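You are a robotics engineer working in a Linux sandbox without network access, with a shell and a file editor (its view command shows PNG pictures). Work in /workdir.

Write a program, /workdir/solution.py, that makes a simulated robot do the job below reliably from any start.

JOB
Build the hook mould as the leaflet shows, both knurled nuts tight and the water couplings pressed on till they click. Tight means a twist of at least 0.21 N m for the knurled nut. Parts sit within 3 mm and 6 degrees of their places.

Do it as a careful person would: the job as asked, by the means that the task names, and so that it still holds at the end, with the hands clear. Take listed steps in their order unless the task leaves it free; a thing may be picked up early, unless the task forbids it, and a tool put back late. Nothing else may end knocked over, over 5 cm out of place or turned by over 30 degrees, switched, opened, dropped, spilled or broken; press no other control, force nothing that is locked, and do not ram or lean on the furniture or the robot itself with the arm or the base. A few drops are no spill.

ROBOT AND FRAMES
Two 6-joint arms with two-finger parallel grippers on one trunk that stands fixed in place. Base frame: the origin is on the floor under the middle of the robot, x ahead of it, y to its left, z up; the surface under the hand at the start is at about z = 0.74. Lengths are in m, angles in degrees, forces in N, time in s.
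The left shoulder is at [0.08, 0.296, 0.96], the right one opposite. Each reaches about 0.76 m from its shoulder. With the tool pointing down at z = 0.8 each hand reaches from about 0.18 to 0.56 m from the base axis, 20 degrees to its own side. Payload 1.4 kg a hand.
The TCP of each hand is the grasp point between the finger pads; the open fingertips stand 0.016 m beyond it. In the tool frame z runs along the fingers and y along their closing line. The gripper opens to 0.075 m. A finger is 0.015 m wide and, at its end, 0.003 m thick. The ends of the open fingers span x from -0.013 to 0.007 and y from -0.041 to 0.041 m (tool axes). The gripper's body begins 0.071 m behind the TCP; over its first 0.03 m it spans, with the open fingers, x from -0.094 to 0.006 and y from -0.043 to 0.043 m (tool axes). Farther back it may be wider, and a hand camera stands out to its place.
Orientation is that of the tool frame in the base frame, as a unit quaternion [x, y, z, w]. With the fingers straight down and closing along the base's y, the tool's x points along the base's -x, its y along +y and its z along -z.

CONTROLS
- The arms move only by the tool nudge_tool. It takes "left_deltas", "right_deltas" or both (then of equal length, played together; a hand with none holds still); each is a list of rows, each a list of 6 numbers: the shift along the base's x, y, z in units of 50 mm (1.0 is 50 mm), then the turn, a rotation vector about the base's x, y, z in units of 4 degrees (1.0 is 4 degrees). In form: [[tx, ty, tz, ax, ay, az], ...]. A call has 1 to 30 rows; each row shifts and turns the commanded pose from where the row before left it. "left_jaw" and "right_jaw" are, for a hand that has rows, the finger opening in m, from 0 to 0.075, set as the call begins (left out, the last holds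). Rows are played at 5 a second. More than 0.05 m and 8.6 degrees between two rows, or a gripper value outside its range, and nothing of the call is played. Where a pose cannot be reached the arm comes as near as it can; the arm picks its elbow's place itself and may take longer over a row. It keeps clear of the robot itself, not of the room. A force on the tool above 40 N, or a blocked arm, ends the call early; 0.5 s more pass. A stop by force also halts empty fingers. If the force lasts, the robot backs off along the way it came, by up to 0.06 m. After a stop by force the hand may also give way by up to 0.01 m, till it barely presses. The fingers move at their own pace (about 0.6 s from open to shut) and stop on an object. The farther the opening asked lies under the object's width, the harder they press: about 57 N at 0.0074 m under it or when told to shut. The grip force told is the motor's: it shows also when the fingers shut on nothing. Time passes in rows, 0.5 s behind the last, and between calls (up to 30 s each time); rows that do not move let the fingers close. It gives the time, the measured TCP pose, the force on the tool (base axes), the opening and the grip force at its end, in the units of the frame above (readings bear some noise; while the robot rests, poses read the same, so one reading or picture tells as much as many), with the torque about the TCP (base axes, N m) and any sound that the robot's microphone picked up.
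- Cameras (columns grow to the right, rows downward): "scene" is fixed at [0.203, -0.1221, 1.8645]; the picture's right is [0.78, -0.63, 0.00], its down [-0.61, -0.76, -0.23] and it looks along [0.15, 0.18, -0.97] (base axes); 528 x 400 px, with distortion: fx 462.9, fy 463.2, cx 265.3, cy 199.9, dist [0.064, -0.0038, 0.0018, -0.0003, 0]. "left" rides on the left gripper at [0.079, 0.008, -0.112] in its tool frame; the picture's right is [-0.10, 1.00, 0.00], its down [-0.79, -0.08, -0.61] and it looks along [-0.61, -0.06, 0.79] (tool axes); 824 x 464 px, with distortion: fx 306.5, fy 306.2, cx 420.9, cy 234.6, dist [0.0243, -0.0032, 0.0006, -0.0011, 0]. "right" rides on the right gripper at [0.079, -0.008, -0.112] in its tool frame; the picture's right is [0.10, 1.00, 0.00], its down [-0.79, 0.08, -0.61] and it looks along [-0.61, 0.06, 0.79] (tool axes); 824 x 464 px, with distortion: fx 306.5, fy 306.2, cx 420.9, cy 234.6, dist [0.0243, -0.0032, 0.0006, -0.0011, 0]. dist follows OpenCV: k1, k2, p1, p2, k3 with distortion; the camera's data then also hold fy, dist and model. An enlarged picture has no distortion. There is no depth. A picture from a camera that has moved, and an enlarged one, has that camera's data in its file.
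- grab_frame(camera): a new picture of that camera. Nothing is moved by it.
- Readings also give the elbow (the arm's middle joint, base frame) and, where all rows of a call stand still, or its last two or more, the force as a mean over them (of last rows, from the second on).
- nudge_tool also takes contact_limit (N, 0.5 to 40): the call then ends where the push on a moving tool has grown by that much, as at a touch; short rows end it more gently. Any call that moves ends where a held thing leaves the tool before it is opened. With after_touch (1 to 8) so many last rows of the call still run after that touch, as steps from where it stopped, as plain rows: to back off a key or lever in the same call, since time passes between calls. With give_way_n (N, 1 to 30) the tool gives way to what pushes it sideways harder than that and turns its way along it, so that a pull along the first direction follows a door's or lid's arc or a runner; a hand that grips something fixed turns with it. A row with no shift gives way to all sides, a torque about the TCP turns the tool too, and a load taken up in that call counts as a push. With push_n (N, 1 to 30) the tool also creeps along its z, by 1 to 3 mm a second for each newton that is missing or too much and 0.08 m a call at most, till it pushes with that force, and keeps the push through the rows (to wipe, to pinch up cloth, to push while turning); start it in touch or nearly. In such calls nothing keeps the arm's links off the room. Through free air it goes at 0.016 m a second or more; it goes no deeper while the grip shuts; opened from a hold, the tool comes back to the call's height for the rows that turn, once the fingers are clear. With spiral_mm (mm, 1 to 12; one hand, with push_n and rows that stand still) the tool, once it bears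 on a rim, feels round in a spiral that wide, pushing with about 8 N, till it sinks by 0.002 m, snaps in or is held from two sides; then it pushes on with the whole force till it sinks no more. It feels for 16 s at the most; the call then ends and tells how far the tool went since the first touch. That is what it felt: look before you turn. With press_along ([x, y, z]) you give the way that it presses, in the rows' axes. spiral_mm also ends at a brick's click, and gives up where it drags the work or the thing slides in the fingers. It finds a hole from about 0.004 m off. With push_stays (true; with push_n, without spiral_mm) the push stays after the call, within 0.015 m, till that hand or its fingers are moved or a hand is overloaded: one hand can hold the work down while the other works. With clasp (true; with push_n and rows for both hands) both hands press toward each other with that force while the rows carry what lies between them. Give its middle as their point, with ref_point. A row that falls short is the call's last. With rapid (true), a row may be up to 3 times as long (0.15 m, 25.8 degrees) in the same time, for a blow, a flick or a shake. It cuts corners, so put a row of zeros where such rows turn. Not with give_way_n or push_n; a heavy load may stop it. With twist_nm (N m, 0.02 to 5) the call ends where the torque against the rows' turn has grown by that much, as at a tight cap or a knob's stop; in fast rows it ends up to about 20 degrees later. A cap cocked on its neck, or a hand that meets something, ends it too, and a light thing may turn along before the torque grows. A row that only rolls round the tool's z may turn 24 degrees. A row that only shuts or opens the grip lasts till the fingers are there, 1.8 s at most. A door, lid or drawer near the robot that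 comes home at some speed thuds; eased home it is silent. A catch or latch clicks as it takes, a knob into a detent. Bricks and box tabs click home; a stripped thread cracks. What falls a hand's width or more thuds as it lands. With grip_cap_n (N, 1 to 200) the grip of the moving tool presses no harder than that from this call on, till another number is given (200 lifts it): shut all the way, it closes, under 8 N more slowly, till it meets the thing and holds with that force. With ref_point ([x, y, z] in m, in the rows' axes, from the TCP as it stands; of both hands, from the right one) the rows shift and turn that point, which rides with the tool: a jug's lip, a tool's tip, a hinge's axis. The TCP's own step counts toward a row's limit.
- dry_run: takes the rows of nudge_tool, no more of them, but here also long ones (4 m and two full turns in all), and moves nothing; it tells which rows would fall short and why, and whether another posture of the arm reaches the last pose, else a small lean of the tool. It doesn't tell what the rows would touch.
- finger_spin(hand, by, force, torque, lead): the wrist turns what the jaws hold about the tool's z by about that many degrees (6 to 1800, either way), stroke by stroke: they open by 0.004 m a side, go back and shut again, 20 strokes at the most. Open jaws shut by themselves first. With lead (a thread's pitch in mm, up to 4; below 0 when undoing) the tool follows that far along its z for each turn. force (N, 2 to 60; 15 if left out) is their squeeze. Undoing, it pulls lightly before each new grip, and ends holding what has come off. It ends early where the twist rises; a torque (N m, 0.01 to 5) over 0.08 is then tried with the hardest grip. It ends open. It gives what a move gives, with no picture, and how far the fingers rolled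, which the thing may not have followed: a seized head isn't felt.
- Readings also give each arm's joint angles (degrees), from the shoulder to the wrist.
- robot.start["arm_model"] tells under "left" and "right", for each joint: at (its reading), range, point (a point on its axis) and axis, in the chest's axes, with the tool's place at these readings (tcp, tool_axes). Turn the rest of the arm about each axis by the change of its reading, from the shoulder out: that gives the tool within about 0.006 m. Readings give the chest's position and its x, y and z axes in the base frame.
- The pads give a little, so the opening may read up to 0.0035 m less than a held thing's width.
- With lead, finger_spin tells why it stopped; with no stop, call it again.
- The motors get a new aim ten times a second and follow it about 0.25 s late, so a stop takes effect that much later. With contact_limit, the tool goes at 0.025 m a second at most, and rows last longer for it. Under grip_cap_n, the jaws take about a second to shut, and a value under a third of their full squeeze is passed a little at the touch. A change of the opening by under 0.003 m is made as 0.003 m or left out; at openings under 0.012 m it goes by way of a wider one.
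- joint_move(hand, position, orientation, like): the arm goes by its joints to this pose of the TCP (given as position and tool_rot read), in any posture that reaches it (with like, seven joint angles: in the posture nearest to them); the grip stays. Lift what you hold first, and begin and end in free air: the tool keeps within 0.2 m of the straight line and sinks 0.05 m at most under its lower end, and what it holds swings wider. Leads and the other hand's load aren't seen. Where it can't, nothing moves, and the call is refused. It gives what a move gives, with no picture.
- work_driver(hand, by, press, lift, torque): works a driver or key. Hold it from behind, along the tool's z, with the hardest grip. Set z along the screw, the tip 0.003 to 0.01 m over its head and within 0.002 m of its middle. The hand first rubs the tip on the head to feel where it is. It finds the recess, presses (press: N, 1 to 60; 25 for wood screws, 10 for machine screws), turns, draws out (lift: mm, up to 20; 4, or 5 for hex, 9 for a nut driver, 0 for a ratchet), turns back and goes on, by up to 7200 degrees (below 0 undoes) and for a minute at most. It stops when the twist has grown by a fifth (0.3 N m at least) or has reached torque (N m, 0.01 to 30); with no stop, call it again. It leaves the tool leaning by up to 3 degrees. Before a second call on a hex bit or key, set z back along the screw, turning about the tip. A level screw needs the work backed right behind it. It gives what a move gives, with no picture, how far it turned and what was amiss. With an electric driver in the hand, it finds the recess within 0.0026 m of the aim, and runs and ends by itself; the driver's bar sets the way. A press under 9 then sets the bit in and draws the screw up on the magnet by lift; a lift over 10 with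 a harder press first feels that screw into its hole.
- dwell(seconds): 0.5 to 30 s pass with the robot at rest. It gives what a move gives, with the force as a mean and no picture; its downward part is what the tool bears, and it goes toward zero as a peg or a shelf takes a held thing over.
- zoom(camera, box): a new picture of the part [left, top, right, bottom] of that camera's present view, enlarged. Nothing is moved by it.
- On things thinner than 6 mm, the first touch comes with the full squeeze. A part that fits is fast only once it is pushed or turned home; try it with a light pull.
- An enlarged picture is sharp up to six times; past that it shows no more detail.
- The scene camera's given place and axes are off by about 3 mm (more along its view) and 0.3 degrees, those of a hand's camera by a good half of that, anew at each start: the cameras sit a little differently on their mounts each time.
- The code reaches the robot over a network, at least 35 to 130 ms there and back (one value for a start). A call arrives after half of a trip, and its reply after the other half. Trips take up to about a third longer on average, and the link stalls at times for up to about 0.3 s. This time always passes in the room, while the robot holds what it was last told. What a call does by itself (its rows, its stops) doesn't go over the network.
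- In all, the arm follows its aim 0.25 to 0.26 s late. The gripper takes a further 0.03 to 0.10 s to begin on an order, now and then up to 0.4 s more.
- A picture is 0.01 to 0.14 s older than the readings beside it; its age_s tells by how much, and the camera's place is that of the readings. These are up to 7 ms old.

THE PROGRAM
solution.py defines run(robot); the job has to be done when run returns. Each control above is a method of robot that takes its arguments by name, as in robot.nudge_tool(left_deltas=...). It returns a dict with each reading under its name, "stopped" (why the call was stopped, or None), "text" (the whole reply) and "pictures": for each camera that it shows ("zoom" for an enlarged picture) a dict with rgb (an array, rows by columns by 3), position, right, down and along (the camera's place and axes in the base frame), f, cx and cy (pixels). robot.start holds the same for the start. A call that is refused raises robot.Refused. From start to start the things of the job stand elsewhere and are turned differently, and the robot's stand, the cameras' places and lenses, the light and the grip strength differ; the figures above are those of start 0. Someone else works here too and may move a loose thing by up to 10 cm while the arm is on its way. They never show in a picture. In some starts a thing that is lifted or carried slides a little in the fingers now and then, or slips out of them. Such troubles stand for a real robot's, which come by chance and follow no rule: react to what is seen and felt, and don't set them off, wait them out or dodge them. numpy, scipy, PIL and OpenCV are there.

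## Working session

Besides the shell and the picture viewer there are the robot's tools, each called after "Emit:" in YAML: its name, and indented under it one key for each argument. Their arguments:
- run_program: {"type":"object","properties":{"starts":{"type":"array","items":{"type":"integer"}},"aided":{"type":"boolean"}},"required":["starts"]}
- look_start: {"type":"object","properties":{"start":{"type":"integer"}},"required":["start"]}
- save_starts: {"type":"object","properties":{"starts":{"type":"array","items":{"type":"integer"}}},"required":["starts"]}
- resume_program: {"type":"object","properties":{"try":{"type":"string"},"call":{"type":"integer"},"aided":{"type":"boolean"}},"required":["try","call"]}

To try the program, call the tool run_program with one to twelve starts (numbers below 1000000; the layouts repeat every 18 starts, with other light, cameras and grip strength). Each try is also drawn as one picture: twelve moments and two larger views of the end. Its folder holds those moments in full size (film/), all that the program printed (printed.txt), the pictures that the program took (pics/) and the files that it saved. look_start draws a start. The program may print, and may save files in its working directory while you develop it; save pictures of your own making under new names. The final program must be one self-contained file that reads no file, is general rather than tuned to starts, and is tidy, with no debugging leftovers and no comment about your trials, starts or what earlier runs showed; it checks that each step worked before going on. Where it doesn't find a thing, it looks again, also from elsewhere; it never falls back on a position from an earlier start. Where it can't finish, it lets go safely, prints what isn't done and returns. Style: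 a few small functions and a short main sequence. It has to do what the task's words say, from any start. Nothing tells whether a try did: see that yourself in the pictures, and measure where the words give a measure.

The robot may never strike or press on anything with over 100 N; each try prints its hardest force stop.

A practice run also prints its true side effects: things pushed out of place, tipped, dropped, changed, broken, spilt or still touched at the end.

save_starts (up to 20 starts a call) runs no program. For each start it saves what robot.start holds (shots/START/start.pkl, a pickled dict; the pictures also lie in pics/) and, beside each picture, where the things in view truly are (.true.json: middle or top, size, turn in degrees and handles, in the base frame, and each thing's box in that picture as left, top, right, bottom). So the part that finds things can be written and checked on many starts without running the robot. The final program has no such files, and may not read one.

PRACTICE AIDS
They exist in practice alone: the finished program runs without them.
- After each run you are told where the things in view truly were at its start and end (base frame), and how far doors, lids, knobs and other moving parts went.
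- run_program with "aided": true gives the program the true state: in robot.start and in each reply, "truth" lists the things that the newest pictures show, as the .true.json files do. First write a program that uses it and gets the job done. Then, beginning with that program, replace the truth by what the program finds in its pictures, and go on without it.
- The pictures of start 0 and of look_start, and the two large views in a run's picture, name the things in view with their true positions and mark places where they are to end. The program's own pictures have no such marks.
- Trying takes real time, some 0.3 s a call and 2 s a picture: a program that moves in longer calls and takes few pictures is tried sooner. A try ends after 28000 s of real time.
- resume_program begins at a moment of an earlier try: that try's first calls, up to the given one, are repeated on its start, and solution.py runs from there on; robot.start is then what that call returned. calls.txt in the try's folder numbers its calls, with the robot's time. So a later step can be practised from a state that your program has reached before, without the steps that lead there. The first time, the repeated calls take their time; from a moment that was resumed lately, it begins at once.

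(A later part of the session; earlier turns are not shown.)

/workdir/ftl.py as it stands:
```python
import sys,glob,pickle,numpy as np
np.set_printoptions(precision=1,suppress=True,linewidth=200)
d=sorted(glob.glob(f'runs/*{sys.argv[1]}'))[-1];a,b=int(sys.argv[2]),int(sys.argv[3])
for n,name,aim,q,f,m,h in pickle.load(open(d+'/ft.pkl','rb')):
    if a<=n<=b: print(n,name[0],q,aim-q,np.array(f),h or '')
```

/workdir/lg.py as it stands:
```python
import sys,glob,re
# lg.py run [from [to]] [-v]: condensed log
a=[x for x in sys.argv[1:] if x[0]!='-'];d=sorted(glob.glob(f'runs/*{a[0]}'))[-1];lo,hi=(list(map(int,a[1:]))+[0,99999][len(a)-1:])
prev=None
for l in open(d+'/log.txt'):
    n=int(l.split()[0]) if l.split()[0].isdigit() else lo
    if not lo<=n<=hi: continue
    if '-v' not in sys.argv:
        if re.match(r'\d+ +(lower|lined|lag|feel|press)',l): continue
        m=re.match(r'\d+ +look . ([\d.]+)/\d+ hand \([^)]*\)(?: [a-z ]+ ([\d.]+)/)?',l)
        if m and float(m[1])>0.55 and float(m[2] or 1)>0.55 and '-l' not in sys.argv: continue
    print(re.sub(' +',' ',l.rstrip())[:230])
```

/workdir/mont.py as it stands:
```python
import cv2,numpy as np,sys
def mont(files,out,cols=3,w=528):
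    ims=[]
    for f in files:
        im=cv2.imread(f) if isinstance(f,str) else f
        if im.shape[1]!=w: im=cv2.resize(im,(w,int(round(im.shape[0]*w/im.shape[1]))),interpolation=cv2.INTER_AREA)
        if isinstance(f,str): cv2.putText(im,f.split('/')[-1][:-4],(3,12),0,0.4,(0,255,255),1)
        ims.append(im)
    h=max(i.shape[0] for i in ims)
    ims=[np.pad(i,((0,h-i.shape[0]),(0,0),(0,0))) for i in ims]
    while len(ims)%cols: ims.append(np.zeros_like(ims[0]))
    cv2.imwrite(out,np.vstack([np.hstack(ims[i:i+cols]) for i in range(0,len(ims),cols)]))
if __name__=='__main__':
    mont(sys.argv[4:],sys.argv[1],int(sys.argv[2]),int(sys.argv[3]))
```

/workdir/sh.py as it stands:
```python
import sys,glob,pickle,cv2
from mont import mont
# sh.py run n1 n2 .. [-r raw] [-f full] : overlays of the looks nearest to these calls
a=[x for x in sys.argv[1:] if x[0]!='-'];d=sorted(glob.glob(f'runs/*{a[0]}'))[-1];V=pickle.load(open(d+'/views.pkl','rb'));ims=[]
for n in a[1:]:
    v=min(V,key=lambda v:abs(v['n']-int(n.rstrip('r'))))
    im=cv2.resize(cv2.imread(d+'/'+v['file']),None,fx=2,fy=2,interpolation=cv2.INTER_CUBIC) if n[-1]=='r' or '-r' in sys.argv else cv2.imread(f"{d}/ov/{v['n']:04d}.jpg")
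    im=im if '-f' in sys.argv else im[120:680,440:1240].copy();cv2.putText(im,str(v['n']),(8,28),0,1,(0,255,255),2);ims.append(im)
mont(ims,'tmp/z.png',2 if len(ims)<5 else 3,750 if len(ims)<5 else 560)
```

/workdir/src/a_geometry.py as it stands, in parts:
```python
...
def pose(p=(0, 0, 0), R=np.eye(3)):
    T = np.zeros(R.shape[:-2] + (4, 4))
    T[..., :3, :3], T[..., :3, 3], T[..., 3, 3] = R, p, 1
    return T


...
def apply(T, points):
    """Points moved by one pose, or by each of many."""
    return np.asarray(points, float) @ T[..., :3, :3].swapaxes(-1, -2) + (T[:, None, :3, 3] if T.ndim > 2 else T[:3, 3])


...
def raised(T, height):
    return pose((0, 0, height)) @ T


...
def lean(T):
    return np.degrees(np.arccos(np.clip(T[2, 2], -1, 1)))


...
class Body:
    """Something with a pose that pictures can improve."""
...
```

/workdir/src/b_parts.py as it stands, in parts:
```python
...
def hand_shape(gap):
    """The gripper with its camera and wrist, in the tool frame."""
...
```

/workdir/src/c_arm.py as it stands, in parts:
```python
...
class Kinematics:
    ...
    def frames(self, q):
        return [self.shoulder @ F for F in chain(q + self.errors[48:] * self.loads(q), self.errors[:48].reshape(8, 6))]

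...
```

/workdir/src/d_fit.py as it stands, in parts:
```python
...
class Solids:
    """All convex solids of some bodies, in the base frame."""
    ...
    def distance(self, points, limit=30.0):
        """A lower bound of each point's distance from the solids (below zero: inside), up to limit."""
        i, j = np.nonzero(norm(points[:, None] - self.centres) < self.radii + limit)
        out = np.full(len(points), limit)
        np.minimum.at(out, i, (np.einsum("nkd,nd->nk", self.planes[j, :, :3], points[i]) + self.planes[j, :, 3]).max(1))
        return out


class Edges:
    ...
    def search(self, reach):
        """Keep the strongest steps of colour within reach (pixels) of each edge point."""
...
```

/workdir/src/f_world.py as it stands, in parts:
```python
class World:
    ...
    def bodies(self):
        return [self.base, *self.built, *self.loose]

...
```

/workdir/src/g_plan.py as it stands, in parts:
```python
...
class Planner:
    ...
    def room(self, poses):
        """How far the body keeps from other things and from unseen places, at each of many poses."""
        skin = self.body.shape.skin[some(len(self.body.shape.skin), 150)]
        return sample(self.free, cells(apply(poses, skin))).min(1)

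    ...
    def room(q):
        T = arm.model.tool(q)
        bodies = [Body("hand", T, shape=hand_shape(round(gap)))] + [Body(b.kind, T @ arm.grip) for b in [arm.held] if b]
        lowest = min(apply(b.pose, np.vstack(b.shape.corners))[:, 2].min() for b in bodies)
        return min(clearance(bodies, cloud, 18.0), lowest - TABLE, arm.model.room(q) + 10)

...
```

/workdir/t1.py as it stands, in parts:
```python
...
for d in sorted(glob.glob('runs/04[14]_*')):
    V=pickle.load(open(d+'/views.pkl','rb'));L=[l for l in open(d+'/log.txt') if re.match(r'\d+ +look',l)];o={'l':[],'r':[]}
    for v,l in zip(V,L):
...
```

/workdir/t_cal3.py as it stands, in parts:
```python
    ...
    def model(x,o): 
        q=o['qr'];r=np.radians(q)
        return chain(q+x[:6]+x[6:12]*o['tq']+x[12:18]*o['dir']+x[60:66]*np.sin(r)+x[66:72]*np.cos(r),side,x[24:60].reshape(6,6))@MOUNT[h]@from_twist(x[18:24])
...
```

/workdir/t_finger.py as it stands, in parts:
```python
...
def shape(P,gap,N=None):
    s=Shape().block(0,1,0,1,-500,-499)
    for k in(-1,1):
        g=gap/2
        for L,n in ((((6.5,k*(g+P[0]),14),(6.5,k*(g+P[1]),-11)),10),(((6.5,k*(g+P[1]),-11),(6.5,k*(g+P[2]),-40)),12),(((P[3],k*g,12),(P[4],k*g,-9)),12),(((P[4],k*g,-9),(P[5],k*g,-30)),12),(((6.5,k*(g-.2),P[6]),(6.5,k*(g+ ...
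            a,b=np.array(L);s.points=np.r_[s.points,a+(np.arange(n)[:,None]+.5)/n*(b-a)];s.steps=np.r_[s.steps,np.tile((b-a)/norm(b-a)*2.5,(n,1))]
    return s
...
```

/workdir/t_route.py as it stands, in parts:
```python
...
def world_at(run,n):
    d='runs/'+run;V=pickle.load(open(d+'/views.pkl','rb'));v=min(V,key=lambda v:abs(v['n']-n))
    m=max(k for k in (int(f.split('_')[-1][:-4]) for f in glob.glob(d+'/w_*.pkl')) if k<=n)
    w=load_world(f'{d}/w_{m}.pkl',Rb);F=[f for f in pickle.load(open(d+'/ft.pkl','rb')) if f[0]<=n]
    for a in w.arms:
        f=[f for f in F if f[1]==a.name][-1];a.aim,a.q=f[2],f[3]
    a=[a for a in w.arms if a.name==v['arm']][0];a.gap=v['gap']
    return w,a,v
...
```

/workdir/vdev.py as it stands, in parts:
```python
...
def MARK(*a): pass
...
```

```bash
cd /workdir && python lg.py 044_start235 340 700 | grep -E "PLAN|PRINT|seated|ended" | cut -c1-130; python lg.py 044_start235 1020 1135 -l | grep -v rub | cut -c1-170 | head -60
```

```text
342 PLAN right spring (634.6 -193.6) cost 7.40 w 15.60 tilt 48 to (417.9 48.1) tilt 48
408 ended 0.68
412 seated 0.60 0.09 (-0.1 -0.4 -0.0 -0.0 -0.9 0.0)
437 PLAN right spring (407.4 15.5) cost 3.09 w 15.60 tilt 23 to (403.5 -48.8) tilt 20
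440 PRINT the spring is not where it was
443 PLAN right spring (397.2 12.2) cost 14.21 w 15.60 tilt 45 to (327.2 121.9) stage 90>90 tilt 54
445 PRINT the spring is not where it was
448 PLAN right spring (404.3 14.6) cost 3.51 w 15.60 tilt 3 to (403.5 -48.8) tilt 0
450 PRINT the spring is not where it was
537 PLAN right spring (402.0 16.5) cost 4.09 w 15.60 tilt 0 to (403.5 -48.8) tilt 0
539 PRINT the spring is not where it was
584 PLAN right spring (411.4 18.2) cost 5.11 w 15.60 tilt 26 to (403.5 -48.8) tilt 20
586 PRINT the spring is not where it was
589 PLAN right spring (418.5 17.5) cost 24.84 w 21.60 tilt 18 to (296.6 -94.1) stage 90>90 tilt 10
591 PRINT the spring is not where it was
594 PLAN left spring (406.3 13.9) cost 5.43 w 15.60 tilt 21 to (318.0 25.7) stage 0>0 tilt 20
597 PRINT the spring is not where it was
600 PLAN left spring (401.8 12.8) cost 17.21 w 15.60 tilt 49 to (335.6 -143.0) stage 90>90 tilt 48
602 PRINT the spring is not where it was
605 PLAN left spring (404.6 14.3) cost 6.27 w 15.60 tilt 6 to (332.1 17.5) stage 0>0 tilt 10
607 PRINT the spring is not where it was
631 PLAN left spring (402.8 13.3) cost 5.81 w 15.60 tilt 32 to (328.6 17.5) stage 0>0 tilt 30
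657 PLAN right spring (332.6 15.0) cost 1.05 w 15.60 tilt 0 to (403.5 -48.8) tilt 0
695 ended 1.29
699 seated 0.76 0.34 (0.2 -0.6 -0.0 2.2 -0.5 0.0)
699 PLAN left pocket plate (610.6 110.2) cost 18.53 w 21 tilt 40 to (580.3 228.9) stage 0>0 tilt 40
1026 astray 0.41 0.68 (2.2 -3.5 -0.2 0.2 0.2 0.1)
1026 look r 0.69/742 hand (1.6 -3.4 0.1 0.2 -0.0 0.1) runner bar 0.73/64 true(-0.5 0.0 0.2 -1.1 0.0)
1026 MARK runner bar t=1681 cpu=188
1026 PLAN right runner bar (476.8 -97.8) cost 2.42 w 48 tilt 20 to (410.8 -1.1) tilt 20
1028 look r 0.76/630 hand (1.7 0.6 -2.5 0.1 0.1 -0.2) runner bar 0.69/73 true(0.4 -1.0 0.2 -0.9 0.0)
1030 look r 0.72/574 hand (0.0 -0.5 0.1 0.0 -0.1 0.1) runner bar 0.66/8 true(0.2 -1.2 0.2 -0.8 0.0)
1030 PRINT the runner bar is no longer there
1033 MARK runner bar t=1692 cpu=189
1035 look r 0.76/1389 hand (0.3 0.2 0.1 -0.0 0.0 0.2)
1037 look r 0.76/1389 hand (0.6 0.6 -0.1 -0.0 0.1 -0.1)
1040 look l 0.78/1066 hand (0.5 1.1 0.2 -0.1 -0.0 0.0)
1043 look r 0.76/1360 hand (-0.0 -0.5 -0.4 0.0 -0.0 0.0) spacer:0.44
1043 PLAN right runner bar (475.6 -97.7) cost 4.76 w 48 tilt 20 to (409.9 -0.8) tilt 20
1045 look r 0.76/619 hand (-0.5 0.3 -0.2 -0.0 -0.1 0.0) runner bar 0.68/74 true(0.1 -0.9 0.2 -0.8 0.0)
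1048 look r 0.73/538 hand (-0.1 -0.6 0.0 0.0 -0.0 0.0) runner bar 0.80/4 true(0.1 -1.0 0.2 -0.6 0.0)
1048 PRINT the runner bar is no longer there
1051 MARK runner bar t=1731 cpu=195
1053 look r 0.72/562 hand (-1.2 1.0 0.2 -0.1 -0.1 -0.3)
1053 PLAN right runner bar (476.7 -98.5) cost 6.42 w 48 tilt 20 to (410.5 -1.2) tilt 20
1055 astray 0.42 0.63 (-1.6 -1.3 0.6 -0.8 -0.9 -0.0)
1055 look r 0.76/571 hand (-1.0 -1.0 0.2 0.1 -0.1 0.2) runner bar 0.73/75 true(-0.3 -0.8 0.2 -1.0 0.0)
1058 look r 0.72/535 hand (-0.2 -0.1 0.4 -0.1 -0.1 0.0) runner bar 0.57/9 true(-0.4 -1.0 0.2 -0.8 0.0)
1058 PRINT the runner bar is no longer there
1061 MARK runner bar t=1747 cpu=198
1063 look r 0.72/537 hand (-1.2 1.0 0.4 -0.1 -0.1 -0.2)
1063 PLAN right runner bar (477.0 -96.7) cost 7.67 w 14 tilt 20 to (469.0 -104.6) stage 0>0 tilt 20
1065 look r 0.74/1043 hand (1.3 -1.7 -0.3 0.1 -0.0 0.2) runner bar 0.66/65 true(-0.8 -0.6 0.2 -0.9 0.0)
1067 look r 0.69/833 hand (-0.6 0.7 0.4 -0.1 0.1 -0.2) runner bar 0.70/83 true(-0.5 0.6 0.2 -1.7 0.0)
1074 look r 0.69/791 hand (0.2 -0.2 0.2 0.0 0.1 -0.1) runner bar 0.67/79 true(-0.0 0.3 0.2 -1.2 0.0)
1078 look r 0.70/974 hand (-0.1 0.2 -0.0 -0.1 0.0 -0.1) runner bar 0.62/79 true(0.0 1.0 0.4 -0.9 0.2) nut:0.03
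1088 look r 0.70/918 hand (0.3 0.0 0.1 -0.0 -0.0 0.2) runner bar 0.67/67 true(-0.2 -0.7 0.2 -1.1 0.0) nut:0.25
1088 MARK runner bar t=1778 cpu=203
1088 PLAN right runner bar (468.9 -103.5) cost 2.70 w 48 tilt 20 to (410.1 -0.2) tilt 20
1090 look r 0.76/592 hand (-0.1 0.2 -1.0 -0.1 0.0 -0.0) runner bar 0.72/56 true(-0.3 -0.8 0.2 -0.8 0.0)
1092 look r 0.73/517 hand (-0.2 -0.5 0.2 0.1 -0.1 0.1) runner bar 0.00/0 true(-0.3 -0.8 0.2 -0.8 0.0)
1092 PRINT the runner bar is no longer there
1095 MARK runner bar t=1789 cpu=204
1097 look r 0.74/1225 hand (1.0 1.1 0.1 -0.1 0.2 -0.1)
1099 look r 0.75/1355 hand (-0.3 0.1 0.4 -0.0 0.1 0.2)
1101 look r 0.75/1077 hand (0.3 1.2 -0.1 -0.1 0.0 -0.1)
1103 look r 0.76/1262 hand (0.3 0.2 -0.3 -0.0 -0.0 -0.1) ejector plate:0.44
1105 look r 0.79/1458 hand (-0.3 -0.7 -0.1 0.1 -0.0 -0.0)
1105 PLAN right runner bar (468.8 -103.8) cost 18.72 w 13.10 tilt 20 to (320.2 -142.2) stage 180>180 tilt 20
1107 look r 0.71/1020 hand (-0.5 -0.6 0.0 0.1 -0.1 -0.2) runner bar 0.67/56 true(-0.5 -0.6 0.2 0.1 -180.0)
1109 look r 0.67/866 hand (0.3 -1.1 -1.2 0.1 0.0 0.1) runner bar 0.66/72 true(-0.7 0.0 0.2 -1.5 -180.0) nut:0.16
1112 look r 0.68/760 hand (0.9 -0.7 -0.6 0.1 0.1 0.0) runner bar 0.66/72 true(-0.7 -0.2 0.2 -1.3 -180.0)
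1116 look r 0.66/673 hand (0.5 0.9 0.0 -0.1 0.2 0.1) runner bar 0.72/72 true(-0.2 -0.1 -0.2 -0.9 -177.7) nut:0.45
1125 look r 0.67/763 hand (0.5 1.1 0.3 -0.1 0.1 0.0) runner bar 0.65/59 true(-0.3 0.7 0.2 -1.3 -180.0) coupling:0.16
1125 MARK runner bar t=1831 cpu=212
1125 PLAN left runner bar (318.9 -140.3) cost 15.59 w 13.10 tilt 54 to (270.3 199.3) stage 180>90 tilt 36
1128 look l 0.64/518 hand (1.3 -0.8 -1.3 0.0 0.2 -0.1) runner bar 0.76/55 true(-0.8 3.5 0.2 -1.8 -180.0)
1128 PRINT the runner bar is not where it was
1131 MARK runner bar t=1850 cpu=216
1131 PLAN right runner bar (319.7 -142.1) cost 2.42 w 48 tilt 20 to (410.7 -0.8) tilt 20
1134 look r 0.70/1086 hand (0.2 1.0 0.0 -0.2 0.0 0.1) runner bar 0.74/75 true(-1.1 1.4 0.2 -0.8 0.0)
```

```bash
cd /workdir && cat > seg.py <<'EOF'
import sys,glob,re
# seg.py runs kind pattern : log lines of that step
for d in sorted(glob.glob(f'runs/*{sys.argv[1]}*')):
    k=None
    for l in open(d+'/log.txt'):
        if ' MARK ' in l: k=l.split('MARK ')[1].split(' t=')[0]
        if k==sys.argv[2] and re.search(sys.argv[3],l): print(d[-3:],re.sub(' +',' ',l.rstrip())[:150])
EOF
python seg.py 044_ bush 'PLAN|press|ended|seated|PRINT' | grep -v stage
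```

```text
235 1617 PLAN right bush (249.0 -146.2) cost 1.02 w 22 tilt 20 to (411.4 -0.7) tilt 20
235 1626 PRINT stopped in row 1 (right hand): the held thing left the tool; the commanded pose is now the measured one
235 1656 PLAN right bush (273.3 128.8) cost 1.02 w 22 tilt 20 to (411.7 -0.7) tilt 20
235 1698 press 5.00 (2.9 5.7)
235 1699 press 10.00 (2.3 3.9)
235 1700 press 15.00 (3.1 -1.3)
235 1701 ended -0.09
235 1705 seated 0.67 1.22 (-0.1 0.0 1.0 1.0 -0.2 0.0)
237 923 PLAN right bush (559.8 -81.9) cost 2.55 w 22 tilt 30 to (359.7 -65.4) tilt 30
237 960 ended 12.26
237 999 press 5.00 (0.7 8.5)
237 1000 press 10.00 (1.6 7.5)
237 1001 press 15.00 (3.0 0.9)
237 1002 ended 1.52
237 1006 seated 0.53 1.34 (-0.2 0.2 0.7 -1.3 1.9 0.0)
238 954 PLAN left bush (379.0 -127.7) cost 0.97 w 22 tilt 20 to (510.5 97.2) tilt 20
238 1007 press 5.00 (2.3 6.5)
238 1008 press 10.00 (2.9 3.9)
238 1009 press 15.00 (3.2 -1.2)
238 1010 ended 1.24
238 1014 seated 0.62 2.24 (-0.2 -0.4 2.1 -0.6 0.1 0.0)
239 880 PLAN right bush (433.8 -134.5) cost 0.29 w 22 tilt 10 to (352.8 42.9) tilt 10
239 914 press 5.00 (2.6 7.5)
239 915 press 10.00 (1.8 5.3)
239 916 press 15.00 (2.2 -0.9)
239 917 ended 0.75
239 921 seated 0.70 1.24 (-0.1 -0.2 0.9 -1.0 -0.6 -0.0)
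240 979 PLAN right bush (337.0 -251.3) cost 2.03 w 22 tilt 20 to (476.6 19.7) tilt 20
240 1015 press 5.00 (1.4 5.7)
240 1016 press 10.00 (0.4 3.3)
240 1017 press 15.00 (1.8 -4.7)
240 1018 ended -1.55
240 1022 seated 0.65 0.54 (0.2 -0.0 0.4 0.4 -0.4 0.0)
244 1135 PLAN right bush (400.4 28.5) cost 1.51 w 22 tilt 20 to (501.9 -50.2) tilt 20
244 1161 press 5.00 (2.9 7.5)
244 1162 press 10.00 (3.1 5.3)
244 1163 press 15.00 (2.7 -0.2)
244 1164 ended 3.01
244 1168 seated 0.70 2.36 (-0.1 -0.1 2.0 -0.4 1.3 0.0)
247 974 PLAN left bush (335.5 152.3) cost 0.97 w 22 tilt 20 to (443.8 51.1) tilt 20
247 1013 press 5.00 (2.1 6.4)
247 1014 press 10.00 (1.2 3.7)
247 1015 press 15.00 (0.6 -1.5)
247 1016 ended -0.74
247 1020 seated 0.59 0.65 (-0.0 -0.1 0.4 -1.4 0.1 0.0)
251 849 PLAN right bush (274.5 -262.2) cost 0.33 w 22 tilt 10 to (372.5 -76.7) tilt 10
251 878 press 5.00 (2.1 7.1)
251 879 press 10.00 (1.8 5.9)
251 880 press 15.00 (1.9 3.9)
251 881 ended 4.67
251 904 press 5.00 (1.7 7.2)
251 905 press 10.00 (2.5 6.2)
251 906 press 15.00 (1.4 3.5)
251 907 ended 4.94
251 928 press 5.00 (1.2 7.7)
251 929 press 10.00 (1.0 6.3)
251 930 press 15.00 (1.0 3.7)
251 931 ended 5.03
251 935 seated 0.53 4.65 (0.2 -0.3 4.3 1.7 -0.1 0.0)
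251 937 seated 0.46 5.42 (-0.0 -0.3 4.7 2.6 0.9 -0.0)
251 939 seated 0.51 5.53 (-0.0 -0.3 5.0 1.6 1.0 -0.0)
251 939 PRINT the bush has not gone right down
251 946 PLAN right bush (372.1 -76.9) cost 0.26 w 22 tilt 10 to (371.8 -76.9) tilt 10
251 976 press 5.00 (1.3 7.4)
251 977 press 10.00 (0.8 5.4)
251 978 press 15.00 (0.9 1.6)
251 979 ended 3.00
251 983 seated 0.55 3.01 (0.2 0.1 2.8 0.4 0.8 -0.0)
251 985 seated 0.45 3.44 (-0.0 -0.2 2.5 1.4 3.3 -0.0)
251 987 seated 0.51 3.16 (0.1 -0.1 2.7 0.8 1.5 -0.0)
```

```bash
cd /workdir && python seg.py 044_start251 insert 'press|ended' | awk '{printf "%s ", $0; if ($3=="ended") print ""}' | sed 's/251 [0-9]* //g'; python seg.py 044_start251 'runner bar' 'press|ended' | tr '\n' ' '; echo; python seg.py 04[14]_ coupling 'press.*snap|press 28' | cut -c1-50 | tr '\n' ';'; echo; python lg.py 044_start251 1100 1230 -v | grep -vE "lower|lined|feel" | cut -c1-170
```

```text
press 6.67 (1.6 1.5) press 13.33 (1.0 -1.3) press 20.00 (0.6 -2.3) ended -0.41 
press 6.67 (1.8 1.2) press 13.33 (0.2 -1.8) press 20.00 (0.7 -2.6) ended -0.48 
press 6.67 (3.2 2.8) press 13.33 (3.0 -1.8) press 20.00 (3.3 -3.9) ended 0.36 
press 6.67 (1.8 3.9) press 13.33 (2.9 1.4) press 20.00 (3.4 -1.3) ended 0.32 
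251 484 press 5.00 (2.3 -0.3) 251 485 press 10.00 (2.2 -0.7) 251 486 press 15.00 (1.3 -1.3) 251 487 ended 0.25 
206 940 press 20 (1.1 -2.4) snap;206 1092 keys ['stopped', 'text', 'time_s', 'chest;206 1092 press 20 (1.9 -2.8) snap;209 1088 press 20 (1.2 -5.0) snap;209 1226 press 20 (0.7 -2.7) snap;210 1102 press 20 (0.9 -0.7) snap;210 1186 press 20 (1.8 -2.6) snap;212 1027 press 15 (1.2 -1.6) snap;212 1186 press 15 (1.4 -1.7) snap;213 1545 press 15 (2.2 -0.6) snap;213 1628 press 20 (2.4 -4.4) snap;216 1317 press 20 (1.4 -1.6) snap;216 1450 press 15 (2.0 -2.3) snap;237 1124 press 20 (2.0 -4.1) snap;237 1213 press 15 (1.8 -0.4) snap;238 1218 press 28 (13.4 -5.7);238 1244 press 20 (3.0 -4.2) snap;238 1333 press 20 (1.9 -4.4) snap;239 1129 press 20 (1.2 0.2) snap;239 1207 press 20 (0.9 -3.3) snap;240 1111 press 20 (1.1 -4.9) snap;240 1161 press 20 (3.6 -6.6) snap;244 1269 press 20 (2.0 -5.6) snap;244 1333 press 20 (2.8 -4.3) snap;247 1114 press 20 (0.4 -1.8) snap;247 1164 press 20 (0.1 -4.1) snap;251 1086 press 20 (2.3 -1.2) snap;251 1223 press 20 (2.3 -2.8) snap;
1103 look l 0.39/51 hand (0.6 -0.2 0.4 0.1 0.1 -0.0) coupling 0.48/50
1113 look l 0.48/46 hand (-0.1 -0.1 -0.0 0.0 -0.0 0.0) coupling 0.61/46
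1113 MARK coupling t=1793 cpu=138
1113 PLAN left coupling (252.8 173.6) cost 9.30 w 18.00 tilt 0 to (249.3 186.6) stage 90>90 tilt 0
1115 look l 0.49/69 hand (0.3 -0.5 0.2 0.1 0.1 0.1) coupling 0.67/46 base:0.40
1118 look l 0.48/57 hand (0.2 -0.1 0.1 0.0 0.0 -0.0) coupling 0.61/53
1122 look l 0.44/50 hand (0.1 -0.2 0.2 0.0 -0.0 -0.0) coupling 0.54/50
1125 look l 0.50/61 hand (-0.1 0.3 -0.1 -0.0 -0.0 -0.1) coupling 0.59/54
1134 look l 0.51/50 hand (-0.5 0.3 -0.2 -0.1 -0.1 0.0) coupling 0.66/49
1134 MARK coupling t=1817 cpu=144
1134 PLAN left coupling (246.6 187.9) cost 6.70 w 18.00 tilt 36 to (251.9 115.6) stage 90>0 tilt 54
1136 look l 0.50/36 hand (0.3 -0.1 0.1 0.0 0.0 0.0) coupling 0.66/36
1138 lag (1.0 4.6 -0.5 -5.6 0.4 -0.0) (-47.8 46.5 103.8 64.2 -15.3 19.9)
1138 PRINT held up (1.0 4.6 -0.5 -5.6 0.4 -0.0) (-0.2 0.3 -0.3 0.1 -0.0 0.0) 2.67 16.22
1139 PRINT the fingers do not get round the coupling
1142 MARK coupling t=1832 cpu=148
1142 PLAN right coupling (246.4 186.9) cost 8.50 w 18.00 tilt 54 to (418.1 -319.2) stage 90>0 tilt 36
1144 ! nudge_tool stopped in row 29 (right hand): the force on the tool passed its limit at 60 N (the readings are from after the stop); the commanded pose is now the mea
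1144 PRINT stopped in row 29 (right hand): the force on the tool passed its limit at 60 N (the readings are from after the stop); the commanded pose is now the measured o
1147 MARK coupling t=1852 cpu=154
1147 PLAN left coupling (246.4 186.9) cost 9.29 w 18.00 tilt 0 to (249.1 183.1) stage 90>90 tilt 0
1150 look l 0.45/60 hand (0.0 -0.2 0.1 0.0 0.0 0.1) coupling 0.63/46 base:0.24
1153 look l 0.48/54 hand (0.1 -0.1 0.0 0.0 -0.0 -0.0) coupling 0.59/54
1157 look l 0.41/51 hand (-0.1 -0.0 0.3 0.0 -0.0 -0.0) coupling 0.51/51
1161 look l 0.60/104 hand (0.7 1.1 -0.3 -0.1 0.0 -0.4) coupling 0.60/50
1170 look l 0.57/106 hand (0.5 1.0 0.3 -0.1 0.1 -0.3) coupling 0.66/49
1170 MARK coupling t=1888 cpu=162
1170 PLAN left coupling (250.1 183.8) cost 6.60 w 18.00 tilt 36 to (269.5 99.6) stage 90>0 tilt 54
1172 look l 0.55/61 hand (1.3 -0.5 0.9 0.4 0.0 -0.2) coupling 0.67/36
1174 look l 0.54/50 hand (-0.4 -0.2 -0.2 -0.1 -0.0 0.1) coupling 0.66/44
1183 look l 0.47/34 hand (-0.3 0.0 0.1 -0.0 -0.0 -0.0) coupling 0.63/34
1188 look l 0.60/463 hand (0.1 -1.3 0.6 -0.0 0.1 0.4) coupling 0.57/38 wooden block:0.45
1197 look l 0.64/626 hand (0.1 -0.9 1.4 -0.1 -0.2 0.5) coupling 0.69/47
1197 MARK coupling t=1921 cpu=167
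1197 PLAN right coupling (271.1 96.5) cost 0.26 w 18 tilt 10 to (375.1 -134.0) tilt 10
1200 astray 0.46 0.57 (1.1 -1.4 0.2 0.5 0.4 0.7)
1200 look r 0.64/192 hand (1.6 -1.5 1.4 0.0 0.1 0.4) coupling 0.68/42 true(-0.7 -0.9 -0.9 0.0 0.0)
1203 look r 0.57/141 hand (0.4 -1.1 -0.6 0.0 0.0 0.0) coupling 0.62/49 true(-0.3 -1.2 -0.9 0.0 0.0)
1206 look r 0.50/121 hand (0.2 -0.2 0.2 0.1 0.0 0.1) coupling 0.64/42 true(-0.4 -1.0 0.1 0.0 0.0) spacer:0.43
1210 look r 0.71/511 hand (1.4 -0.3 -1.9 -0.3 0.3 -0.3) coupling 0.56/47 true(-0.2 1.5 1.4 0.0 0.6)
1213 look r 0.71/510 hand (0.2 0.1 -0.4 0.0 0.1 -0.0) coupling 0.55/47 true(0.1 1.4 0.4 0.0 0.4)
1216 look r 0.67/506 hand (-0.2 0.2 -0.0 0.1 0.0 -0.0) coupling 0.54/47 true(-0.3 1.3 0.4 0.0 0.9)
1221 press 8 (2.7 2.9)
1222 press 15 (1.6 1.2)
1223 keys ['stopped', 'text', 'time_s', 'chest position', 'chest axes', 'heard', 'stops so far', 'truth', 'pictures'] snap
1223 ! nudge_tool None heard: snap
1223 press 20 (2.3 -2.8) snap
1224 ended -1.49
1228 look r 0.75/469 hand (1.7 -0.2 -1.6 -0.1 0.4 -0.4) coupling 0.69/46 true(-0.4 1.4 -1.0 0.0 -3.3)
1228 seated 0.69 1.20 (-0.1 0.1 0.3 2.2 -3.6 0.1)
1230 PRINT The mould is built.
1230 rss 206
1230 END cpu 172.41
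```

```bash
cd /workdir && python ftl.py 044_start251 1134 1147; grep -n "^114[2-5] " runs/044_start251/calls.txt; cat t_route.py | head -30; python sh.py 044_start251 1134 1136 1150 1172 -f
```

```text
1135 l [-48.2  41.6 105.7  65.6 -16.3  21.9] [-0.2  0.3 -0.3  0.1 -0.   0. ] [-0.3  0.9  0.9] 
1137 l [-47.8  46.3 104.1  63.9 -15.3  19.9] [ 0.4  2.5 -0.5 -2.6  0.2 -0. ] [-2.3  2.7  1.9] 
1138 l [-47.8  46.5 103.8  64.2 -15.3  19.9] [ 1.   4.6 -0.5 -5.6  0.4 -0. ] [-3.   2.1  5.2] 
1139 l [-48.   46.2 103.7  64.9 -15.3  20. ] [ 0.1  0.6 -0.2 -0.5 -0.  -0. ] [ 0.7 -0.6 -0.4] 
1140 l [-48.   46.2 103.7  65.  -15.3  19.9] [-0.1 -0.   0.  -0.1 -0.   0. ] [ 0.6  0.1 -1.1] 
1141 l [-48.   46.2 103.8  64.9 -15.3  19.9] [-0.1  0.  -0.1 -0.  -0.   0. ] [-0.1  0.3 -0.1] 
1142 l [-47.9  42.  103.8  69.5 -15.4  20. ] [-0.  -0.2 -0.4  0.3  0.1 -0. ] [ 0.   0.  -0.5] 
1143 l [ 30.3 -19.7  74.8  85.3  -0.    0.3] [-0.3 -0.3  0.2 -0.3  0.  -0.3] [ 0.3  0.  -0.9] 
1145 r [ 57.   38.7 101.   -4.1 -33.6 -36.7] [ 0.  -0.   0.1 -0.   0.1 -0. ] [ 0.9  1.4 -0.6] 
1146 r [ 56.9  38.7 101.1  -4.4 -33.6 -36.8] [ 0.1 -0.1  0.   0.3  0.1  0. ] [1.  0.7 0.7] 
1147 r [ 56.6  35.6  99.8   0.3 -33.7 -36.8] [ 0.2 -0.5 -0.5  0.7  0.1  0. ] [ 0.9  0.2 -1.5] 
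1142:1142 1831.5 s nudge_tool
1143:1143 1841.9 s nudge_tool
1144:1144 1848.7 s nudge_tool
1145:1145 1849.5 s nudge_tool
from vdev import *
import sys
np.set_printoptions(precision=1,suppress=True,linewidth=150)
class Rb:
    start=pickle.load(open('shots/0/start.pkl','rb'))
def world_at(run,n):
    d='runs/'+run;V=pickle.load(open(d+'/views.pkl','rb'));v=min(V,key=lambda v:abs(v['n']-n))
    m=max(k for k in (int(f.split('_')[-1][:-4]) for f in glob.glob(d+'/w_*.pkl')) if k<=n)
    w=load_world(f'{d}/w_{m}.pkl',Rb);F=[f for f in pickle.load(open(d+'/ft.pkl','rb')) if f[0]<=n]
    for a in w.arms:
        f=[f for f in F if f[1]==a.name][-1];a.aim,a.q=f[2],f[3]
    a=[a for a in w.arms if a.name==v['arm']][0];a.gap=v['gap']
    return w,a,v
if __name__=='__main__':
    w,a,v=world_at('038_start25',1275)
    print([(k,p[:3,3].round()) for k,p,s in v['bodies']])
    P=route(w,a,parking(a),a.gap);print(a.q,*P,sep='\n')
    cloud=w.cloud()
    for p,q in zip([a.q]+P,P):
        for x in np.linspace(p,q,12):
            T=a.model.tool(x);print(x,apply(T,(0,0,16)),round(clearance([Body('hand',T,shape=hand_shape(25))],cloud,40.0),1))
```

View /workdir/tmp/z.png

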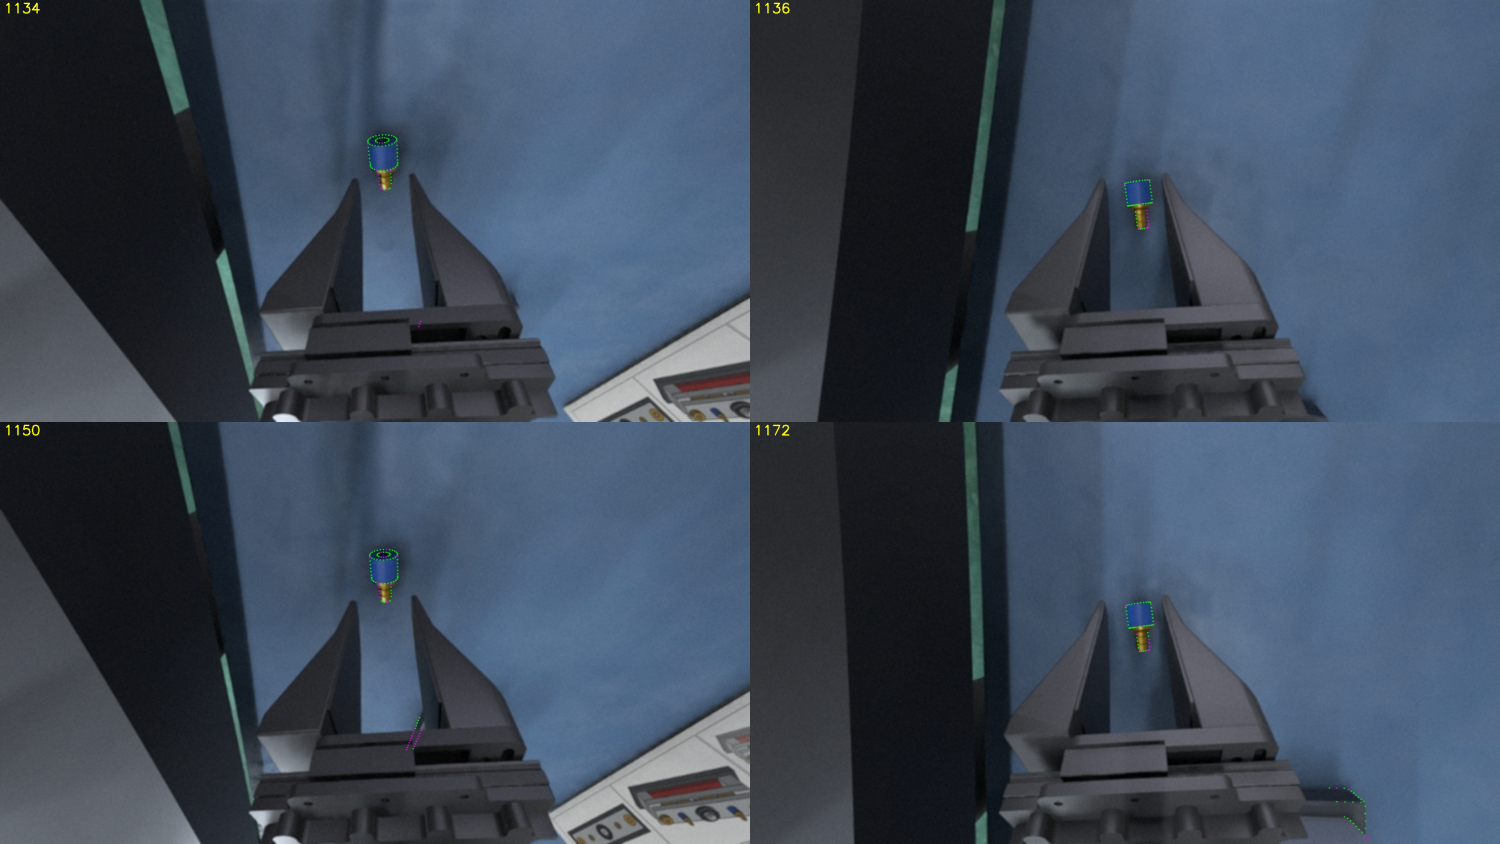

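```bash
cd /workdir && cat > t_near.py <<'EOF'
from t_route import *
def near(run,n,name,gap=30,drop=0):
    w,_,v=world_at(run,n);a=[a for a in w.arms if a.name[0]==name][0]
    T=raised(a.pose,-drop);H=Body('hand',T,shape=hand_shape(gap));print(run,n,a.q,'tcp',T[:3,3],'z',T[:3,2],'x',T[:3,0],'stand',a.model.room(a.q))
    for b in w.bodies():
        P=apply(b.pose,b.shape.skin);d=Solids([H]).distance(P,60.)
        if d.min()<30: print('   ',b.kind,round(d.min(),1),'at',P[d.argmin()],'tool',apply(inv(T),P[d.argmin()]))
    P=apply(T,HAND_POINTS);print('    lowest',HAND_POINTS[P[:,2].argmin()],P[P[:,2].argmin()],'nearest x',HAND_POINTS[P[:,0].argmin()],P[P[:,0].argmin()])
    print('    links',*[F[:3,3] for F in a.model.frames(a.q)[:7]]);print('    gauge',a.model.errors[:6])
if __name__=='__main__':
    for s in sys.argv[1:]:
        r,n,name,*o=s.split(',');near(r,int(n),name,*map(int,o))
EOF
python t_near.py 044_start251,1138,l 044_start251,1145,r 044_start251,1145,r,30,40 044_start238,1121,l 044_start238,1134,l; python lg.py 044_start238 1076 1140 | grep -E "PLAN|PRINT" | cut -c1-150; grep -c . runs/044_start251/calls.txt; ls runs/044_start251/film
```

```text
044_start251 1138 [-47.8  46.5 103.8  64.2 -15.3  19.9] tcp [249.6 169.9 792.9] z [-0.2  0.6 -0.8] x [-0.2  0.8  0.6] stand 35.09575981767216
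    base 19.3 at [360.9  33.5 823. ] tool [-112.7   64.3 -122.7]
    spacer 15.7 at [350.7  44.7 766.5] tool [-135.7   58.2  -69.2]
    pocket plate 18.4 at [337.   42.9 801.9] tool [-112.4   44.4  -96. ]
    cover plate 8.0 at [343.9  43.2 821.8] tool [-102.   51. -113.]
    nut 16.3 at [355.   39.9 827.3] tool [-103.9   60.6 -121.3]
    coupling 18.6 at [248.9 181.2 757.9] tool [-12.2   2.9  34.6]
    lowest [-5. 33. 16.] [279.2 185.3 777. ] nearest x [  8. -58. -54.] [202.5 127.5 841.2]
    links [ 49.7 290.1 958.7] [ 49.4 290.5 957.4] [ 64.1 275.5 958.2] [ 197.2  136.  1138.6] [319.4  12.4 957.5] [290.1  42.6 897.8] [290.8  42.  898.6]
    gauge [-10.3  -9.9  -1.3   0.3  -0.5   0. ]
044_start251 1145 [ 57.   38.7 101.   -4.1 -33.6 -36.7] tcp [272.7 171.6 830.1] z [-0.2  0.8 -0.6] x [ 0.2 -0.6 -0.8] stand 48.79482389647791
    base 21.8 at [360.3  26.6 809.2] tool [ 115.8  -43.8 -117.6]
    spacer 28.6 at [340.8  40.4 786.1] tool [122.6 -27.4 -89.5]
    pocket plate 16.9 at [338.2  37.5 801.9] tool [ 110.9  -25.1 -100.6]
    insert 26.2 at [343.3   9.  811.6] tool [ 120.2  -22.8 -129.6]
    cover plate 4.5 at [336.9  38.7 822.3] tool [  93.7  -25.4 -111.5]
    nut 13.8 at [351.7  23.7 827.2] tool [ 101.2  -35.8 -128.9]
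    coupling 23.3 at [367.2 -10.3 834.7] tool [ 117.3  -42.  -162.8]
    lowest [ 7. 33. 16.] [239.5 171.3 813.1] nearest x [-94.  58. -54.] [207.7 166.1 934.2]
    links [  68.1 -312.6  960.8] [  67.5 -313.7  961.6] [  78.1 -296.2  962.1] [ 162.7 -151.6 1165.9] [ 267.4   21.4 1016.2] [293.6  66.1 964.2] [293.8  65.9 964.1]
    gauge [  8.1 -12.6   0.8  -0.1  -0.6   0. ]
044_start251 1145 [ 57.   38.7 101.   -4.1 -33.6 -36.7] tcp [272.7 171.6 790.1] z [-0.2  0.8 -0.6] x [ 0.2 -0.6 -0.8] stand 48.79482389647791
    base 20.6 at [324.9  36.4 756. ] tool [113.6 -11.7 -95.4]
    spacer 2.3 at [337.5  31.7 786.2] tool [  94.6  -24.3 -119.4]
    ejector plate 27.6 at [374.4 -11.6 792.1] tool [ 121.6  -48.3 -163.7]
    pocket plate 0.2 at [338.5  17.5 800.1] tool [  91.5  -22.2 -138.9]
    insert 6.4 at [343.3   9.  796.3] tool [ 100.4  -24.3 -144.2]
    cover plate 3.5 at [337.5  28.8 822.2] tool [  67.2  -25.5 -143. ]
    nut 16.1 at [351.7  23.7 827.2] tool [  69.   -38.1 -152.6]
    coupling 12.3 at [250.4 174.9 758. ] tool [19.3 22.4 25.7]
    lowest [ 7. 33. 16.] [239.5 171.3 773.1] nearest x [-94.  58. -54.] [207.7 166.1 894.2]
    links [  68.1 -312.6  960.8] [  67.5 -313.7  961.6] [  78.1 -296.2  962.1] [ 162.7 -151.6 1165.9] [ 267.4   21.4 1016.2] [293.6  66.1 964.2] [293.8  65.9 964.1]
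    gauge [  8.1 -12.6   0.8  -0.1  -0.6   0. ]
044_start238 1121 [-13.8  49.  106.   48.9 -25.2  46.4] tcp [348.  317.4 762.1] z [-0.2  0.5 -0.8] x [-0.3  0.7  0.6] stand 130.468528506932
    base 18.8 at [472.8 204.2 740. ] tool [-138.2   68.5  -71.3]
    spacer 28.4 at [484.1 214.4 756.1] tool [-125.    83.   -81.5]
    pocket plate 26.5 at [482.9 188.  799.8] tool [-118.8   71.5 -130.9]
    coupling 2.9 at [353.6 335.7 749.3] tool [ 4.4 12.5 18.9]
    lowest [ -5. -33.  16.] [315.7 308.9 746. ] nearest x [  8. -58. -54.] [304.7 271.1 810.4]
    links [ 61.6 278.5 961. ] [ 60.5 278.6 962.1] [ 80.9 273.5 963. ] [ 275.4  227.  1135.4] [429.3 189.6 939.3] [400.2 195.7 871.4] [400.4 195.7 871.7]
    gauge [  1.6 -21.5   1.    0.   -0.2   0. ]
044_start238 1134 [-13.7  48.3 106.1  48.8 -25.6  46.7] tcp [350.4 318.6 765.4] z [-0.2  0.5 -0.8] x [-0.3  0.7  0.6] stand 132.41131075623093
    base 17.9 at [471.2 211.  749.6] tool [-129.3   67.6  -71.7]
    spacer 26.2 at [483.3 210.6 756.4] tool [-129.6   78.7  -80.2]
    pocket plate 26.0 at [483.  190.4 801.3] tool [-118.5   71.  -127.5]
    cover plate 30.0 at [482.9 181.1 819.2] tool [-115.    67.4 -147. ]
    coupling 2.1 at [336.1 319.5 749. ] tool [ -4.1 -12.9  17. ]
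    lowest [ -5. -33.  16.] [318.2 310.3 749.1] nearest x [  8. -58. -54.] [306.5 272.4 813.2]
    links [ 61.6 278.5 961. ] [ 60.5 278.6 962. ] [ 80.9 273.6 963. ] [ 273.6  228.  1137.6] [429.5 190.6 943.2] [401.1 196.4 874.9] [401.3 196.5 875.2]
    gauge [  1.6 -21.5   1.    0.   -0.2   0. ]
1081 PLAN left coupling (348.6 336.8) cost 7.30 w 18.00 tilt 36 to (354.7 376.1) stage 90>0 tilt 54
1083 PRINT the coupling is not where it was
1086 PLAN left coupling (346.0 318.9) cost 9.43 w 18.00 tilt 0 to (344.2 332.3) stage 90>90 tilt 0
1111 PLAN left coupling (345.1 333.4) cost 6.52 w 18.00 tilt 36 to (336.4 377.7) stage 90>0 tilt 54
1121 PRINT held up (0.7 4.1 0.1 -3.3 0.1 0.5) (0.4 -0.2 -0.0 0.3 0.2 0.4) 1.74 3.07
1122 PRINT the fingers do not get round the coupling
1125 PLAN left coupling (339.2 334.8) cost 8.47 w 18.00 tilt 36 to (343.4 361.4) stage 90>0 tilt 54
1134 PRINT held up (-0.5 4.5 0.6 -2.2 -0.0 0.3) (0.3 -0.3 0.0 -0.2 0.2 -0.1) 3.95 6.42
1135 PRINT the fingers do not get round the coupling
1138 PLAN left coupling (339.5 334.5) cost 9.45 w 18.00 tilt 0 to (326.3 338.1) stage 90>90 tilt 0
1230
00_0s.png
01_62s.png
02_113s.png
03_194s.png
04_316s.png
05_492s.png
06_675s.png
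07_879s.png
08_1085s.png
09_1339s.png
10_1654s.png
11_1979s.png
```

```bash
cd /workdir && python - <<'EOF'
from t_route import *
w,_,v=world_at('044_start238',1121)
for b in w.loose: print(b.kind,b.pose[:3,3],round(lean(b.stance)))
w,_,v=world_at('044_start251',1138)
for b in w.loose: print(b.kind,b.pose[:3,3],round(lean(b.stance)))
EOF
python lg.py 044_start238 1111 1136 -v | cut -c1-150; python ftl.py 044_start238 1114 1136; python sh.py 044_start238 1111 1116 1130 1141 -f
```

```text
coupling [593.3 244.  749. ] 90
wooden block [406.3  38.2 740. ] 0
coupling [345.1 333.4 749. ] 90
wooden block [ 254.1 -101.6  740. ] 0
coupling [246.6 187.9 749. ] 90
1111 look l 0.55/125 hand (0.8 0.9 -0.4 -0.1 -0.0 -0.2) coupling 0.45/49
1111 MARK coupling t=1760 cpu=132
1111 PLAN left coupling (345.1 333.4) cost 6.52 w 18.00 tilt 36 to (336.4 377.7) stage 90>0 tilt 54
1113 look l 0.64/134 hand (0.3 -0.2 0.3 0.1 0.0 -0.0) coupling 0.75/31
1115 look l 0.59/38 hand (-0.1 0.0 0.0 -0.0 -0.0 -0.0) coupling 0.77/38
1121 PRINT held up (0.7 4.1 0.1 -3.3 0.1 0.5) (0.4 -0.2 -0.0 0.3 0.2 0.4) 1.74 3.07
1122 PRINT the fingers do not get round the coupling
1125 MARK coupling t=1787 cpu=145
1125 PLAN left coupling (339.2 334.8) cost 8.47 w 18.00 tilt 36 to (343.4 361.4) stage 90>0 tilt 54
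1127 look l 0.51/55 hand (-0.1 -0.0 -0.1 0.0 -0.0 0.0) coupling 0.75/33
1130 look l 0.58/39 hand (-0.0 0.0 0.0 0.0 -0.0 -0.0) coupling 0.76/39
1134 PRINT held up (-0.5 4.5 0.6 -2.2 -0.0 0.3) (0.3 -0.3 0.0 -0.2 0.2 -0.1) 3.95 6.42
1135 PRINT the fingers do not get round the coupling
1114 l [-14.   47.2 105.6  52.  -25.6  45.1] [ 0.4 -0.2 -0.   0.3  0.2  0.4] [-1.8  0.8  0.6] 
1116 l [-13.9  48.7 105.8  50.1 -25.4  46.3] [ 0.5  0.7  0.1 -1.1  0.2  0.5] [-0.5 -0.1  2. ] 
1117 l [-13.8  48.8 105.8  49.8 -25.4  46.4] [ 0.6  1.6  0.3 -2.2  0.2  0.4] [-0.2  0.2  2.8] 
1118 l [-13.8  48.8 106.   49.4 -25.4  46.4] [ 0.6  2.3  0.2 -2.7  0.2  0.4] [-1.8 -0.3  4.1] 
1119 l [-13.7  48.9 106.   49.2 -25.3  46.3] [ 0.6  2.9  0.3 -3.   0.2  0.5] [-2.1 -0.6  4.5] 
1120 l [-13.8  48.9 106.1  48.9 -25.4  46.2] [ 0.7  3.6  0.1 -3.1  0.2  0.5] [-3.7  0.4  5.4] 
1121 l [-13.8  49.  106.   48.9 -25.2  46.4] [ 0.7  4.1  0.1 -3.3  0.1  0.5] [-3.   0.2  5.2] 
1122 l [-13.8  48.6 105.9  50.  -25.2  46.6] [ 0.4  0.1  0.1 -0.8  0.2  0.2] [ 1.5 -0.2 -0.5] 
1123 l [-13.7  48.6 105.9  50.  -25.1  46.7] [-0.1 -0.   0.  -0.  -0.1 -0.1] [-0.6 -0.7 -0.1] 
1124 l [-13.8  48.7 105.9  50.  -25.1  46.8] [ 0.  -0.  -0.   0.  -0.1 -0.2] [-0.7  0.8  0.6] 
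1125 l [-13.9  44.7 106.   54.  -25.1  46.7] [ 0.1 -0.8  0.   0.7  0.   0.1] [ 0.5 -0.2 -1.5] 
1126 l [-13.9  42.  105.9  57.  -25.2  46.3] [ 0.2 -1.1  0.   0.5 -0.1  0. ] [-0.4 -0.2 -0.7] 
1128 l [-13.6  46.  105.7  52.7 -25.3  45.7] [ 0.3 -0.1 -0.1 -0.1  0.1 -0. ] [-1.8  1.2  0.9] 
1129 l [-13.5  47.  105.4  52.3 -25.2  45.7] [ 0.3 -0.3  0.  -0.2  0.2 -0.1] [-1.   0.4  0.2] 
1131 l [-13.5  48.3 105.7  49.8 -25.3  46. ] [-0.   1.   0.5 -1.6 -0.   0.5] [-0.1  0.2  2. ] 
1132 l [-13.7  48.2 106.2  48.8 -25.2  46.5] [-0.2  2.4  0.6 -1.9 -0.3  0.6] [-0.9 -0.3  2.5] 
1133 l [-13.7  48.2 106.3  48.5 -25.6  46.8] [-0.3  3.5  0.5 -1.8 -0.1  0.4] [-2.5  1.5  3.1] 
1134 l [-13.7  48.3 106.1  48.8 -25.6  46.7] [-0.5  4.5  0.6 -2.2 -0.   0.3] [-4.   2.   5.6] 
1135 l [-13.5  48.  105.9  49.5 -25.5  46.1] [ 0.2  0.   0.2 -0.9  0.1  0.6] [-1.4  0.5  0.9] 
1136 l [-13.7  48.1 105.6  50.1 -25.5  46. ] [ 0.2 -0.1  0.3 -0.6 -0.1  0.1] [-0.5  0.4 -0.2] 
```

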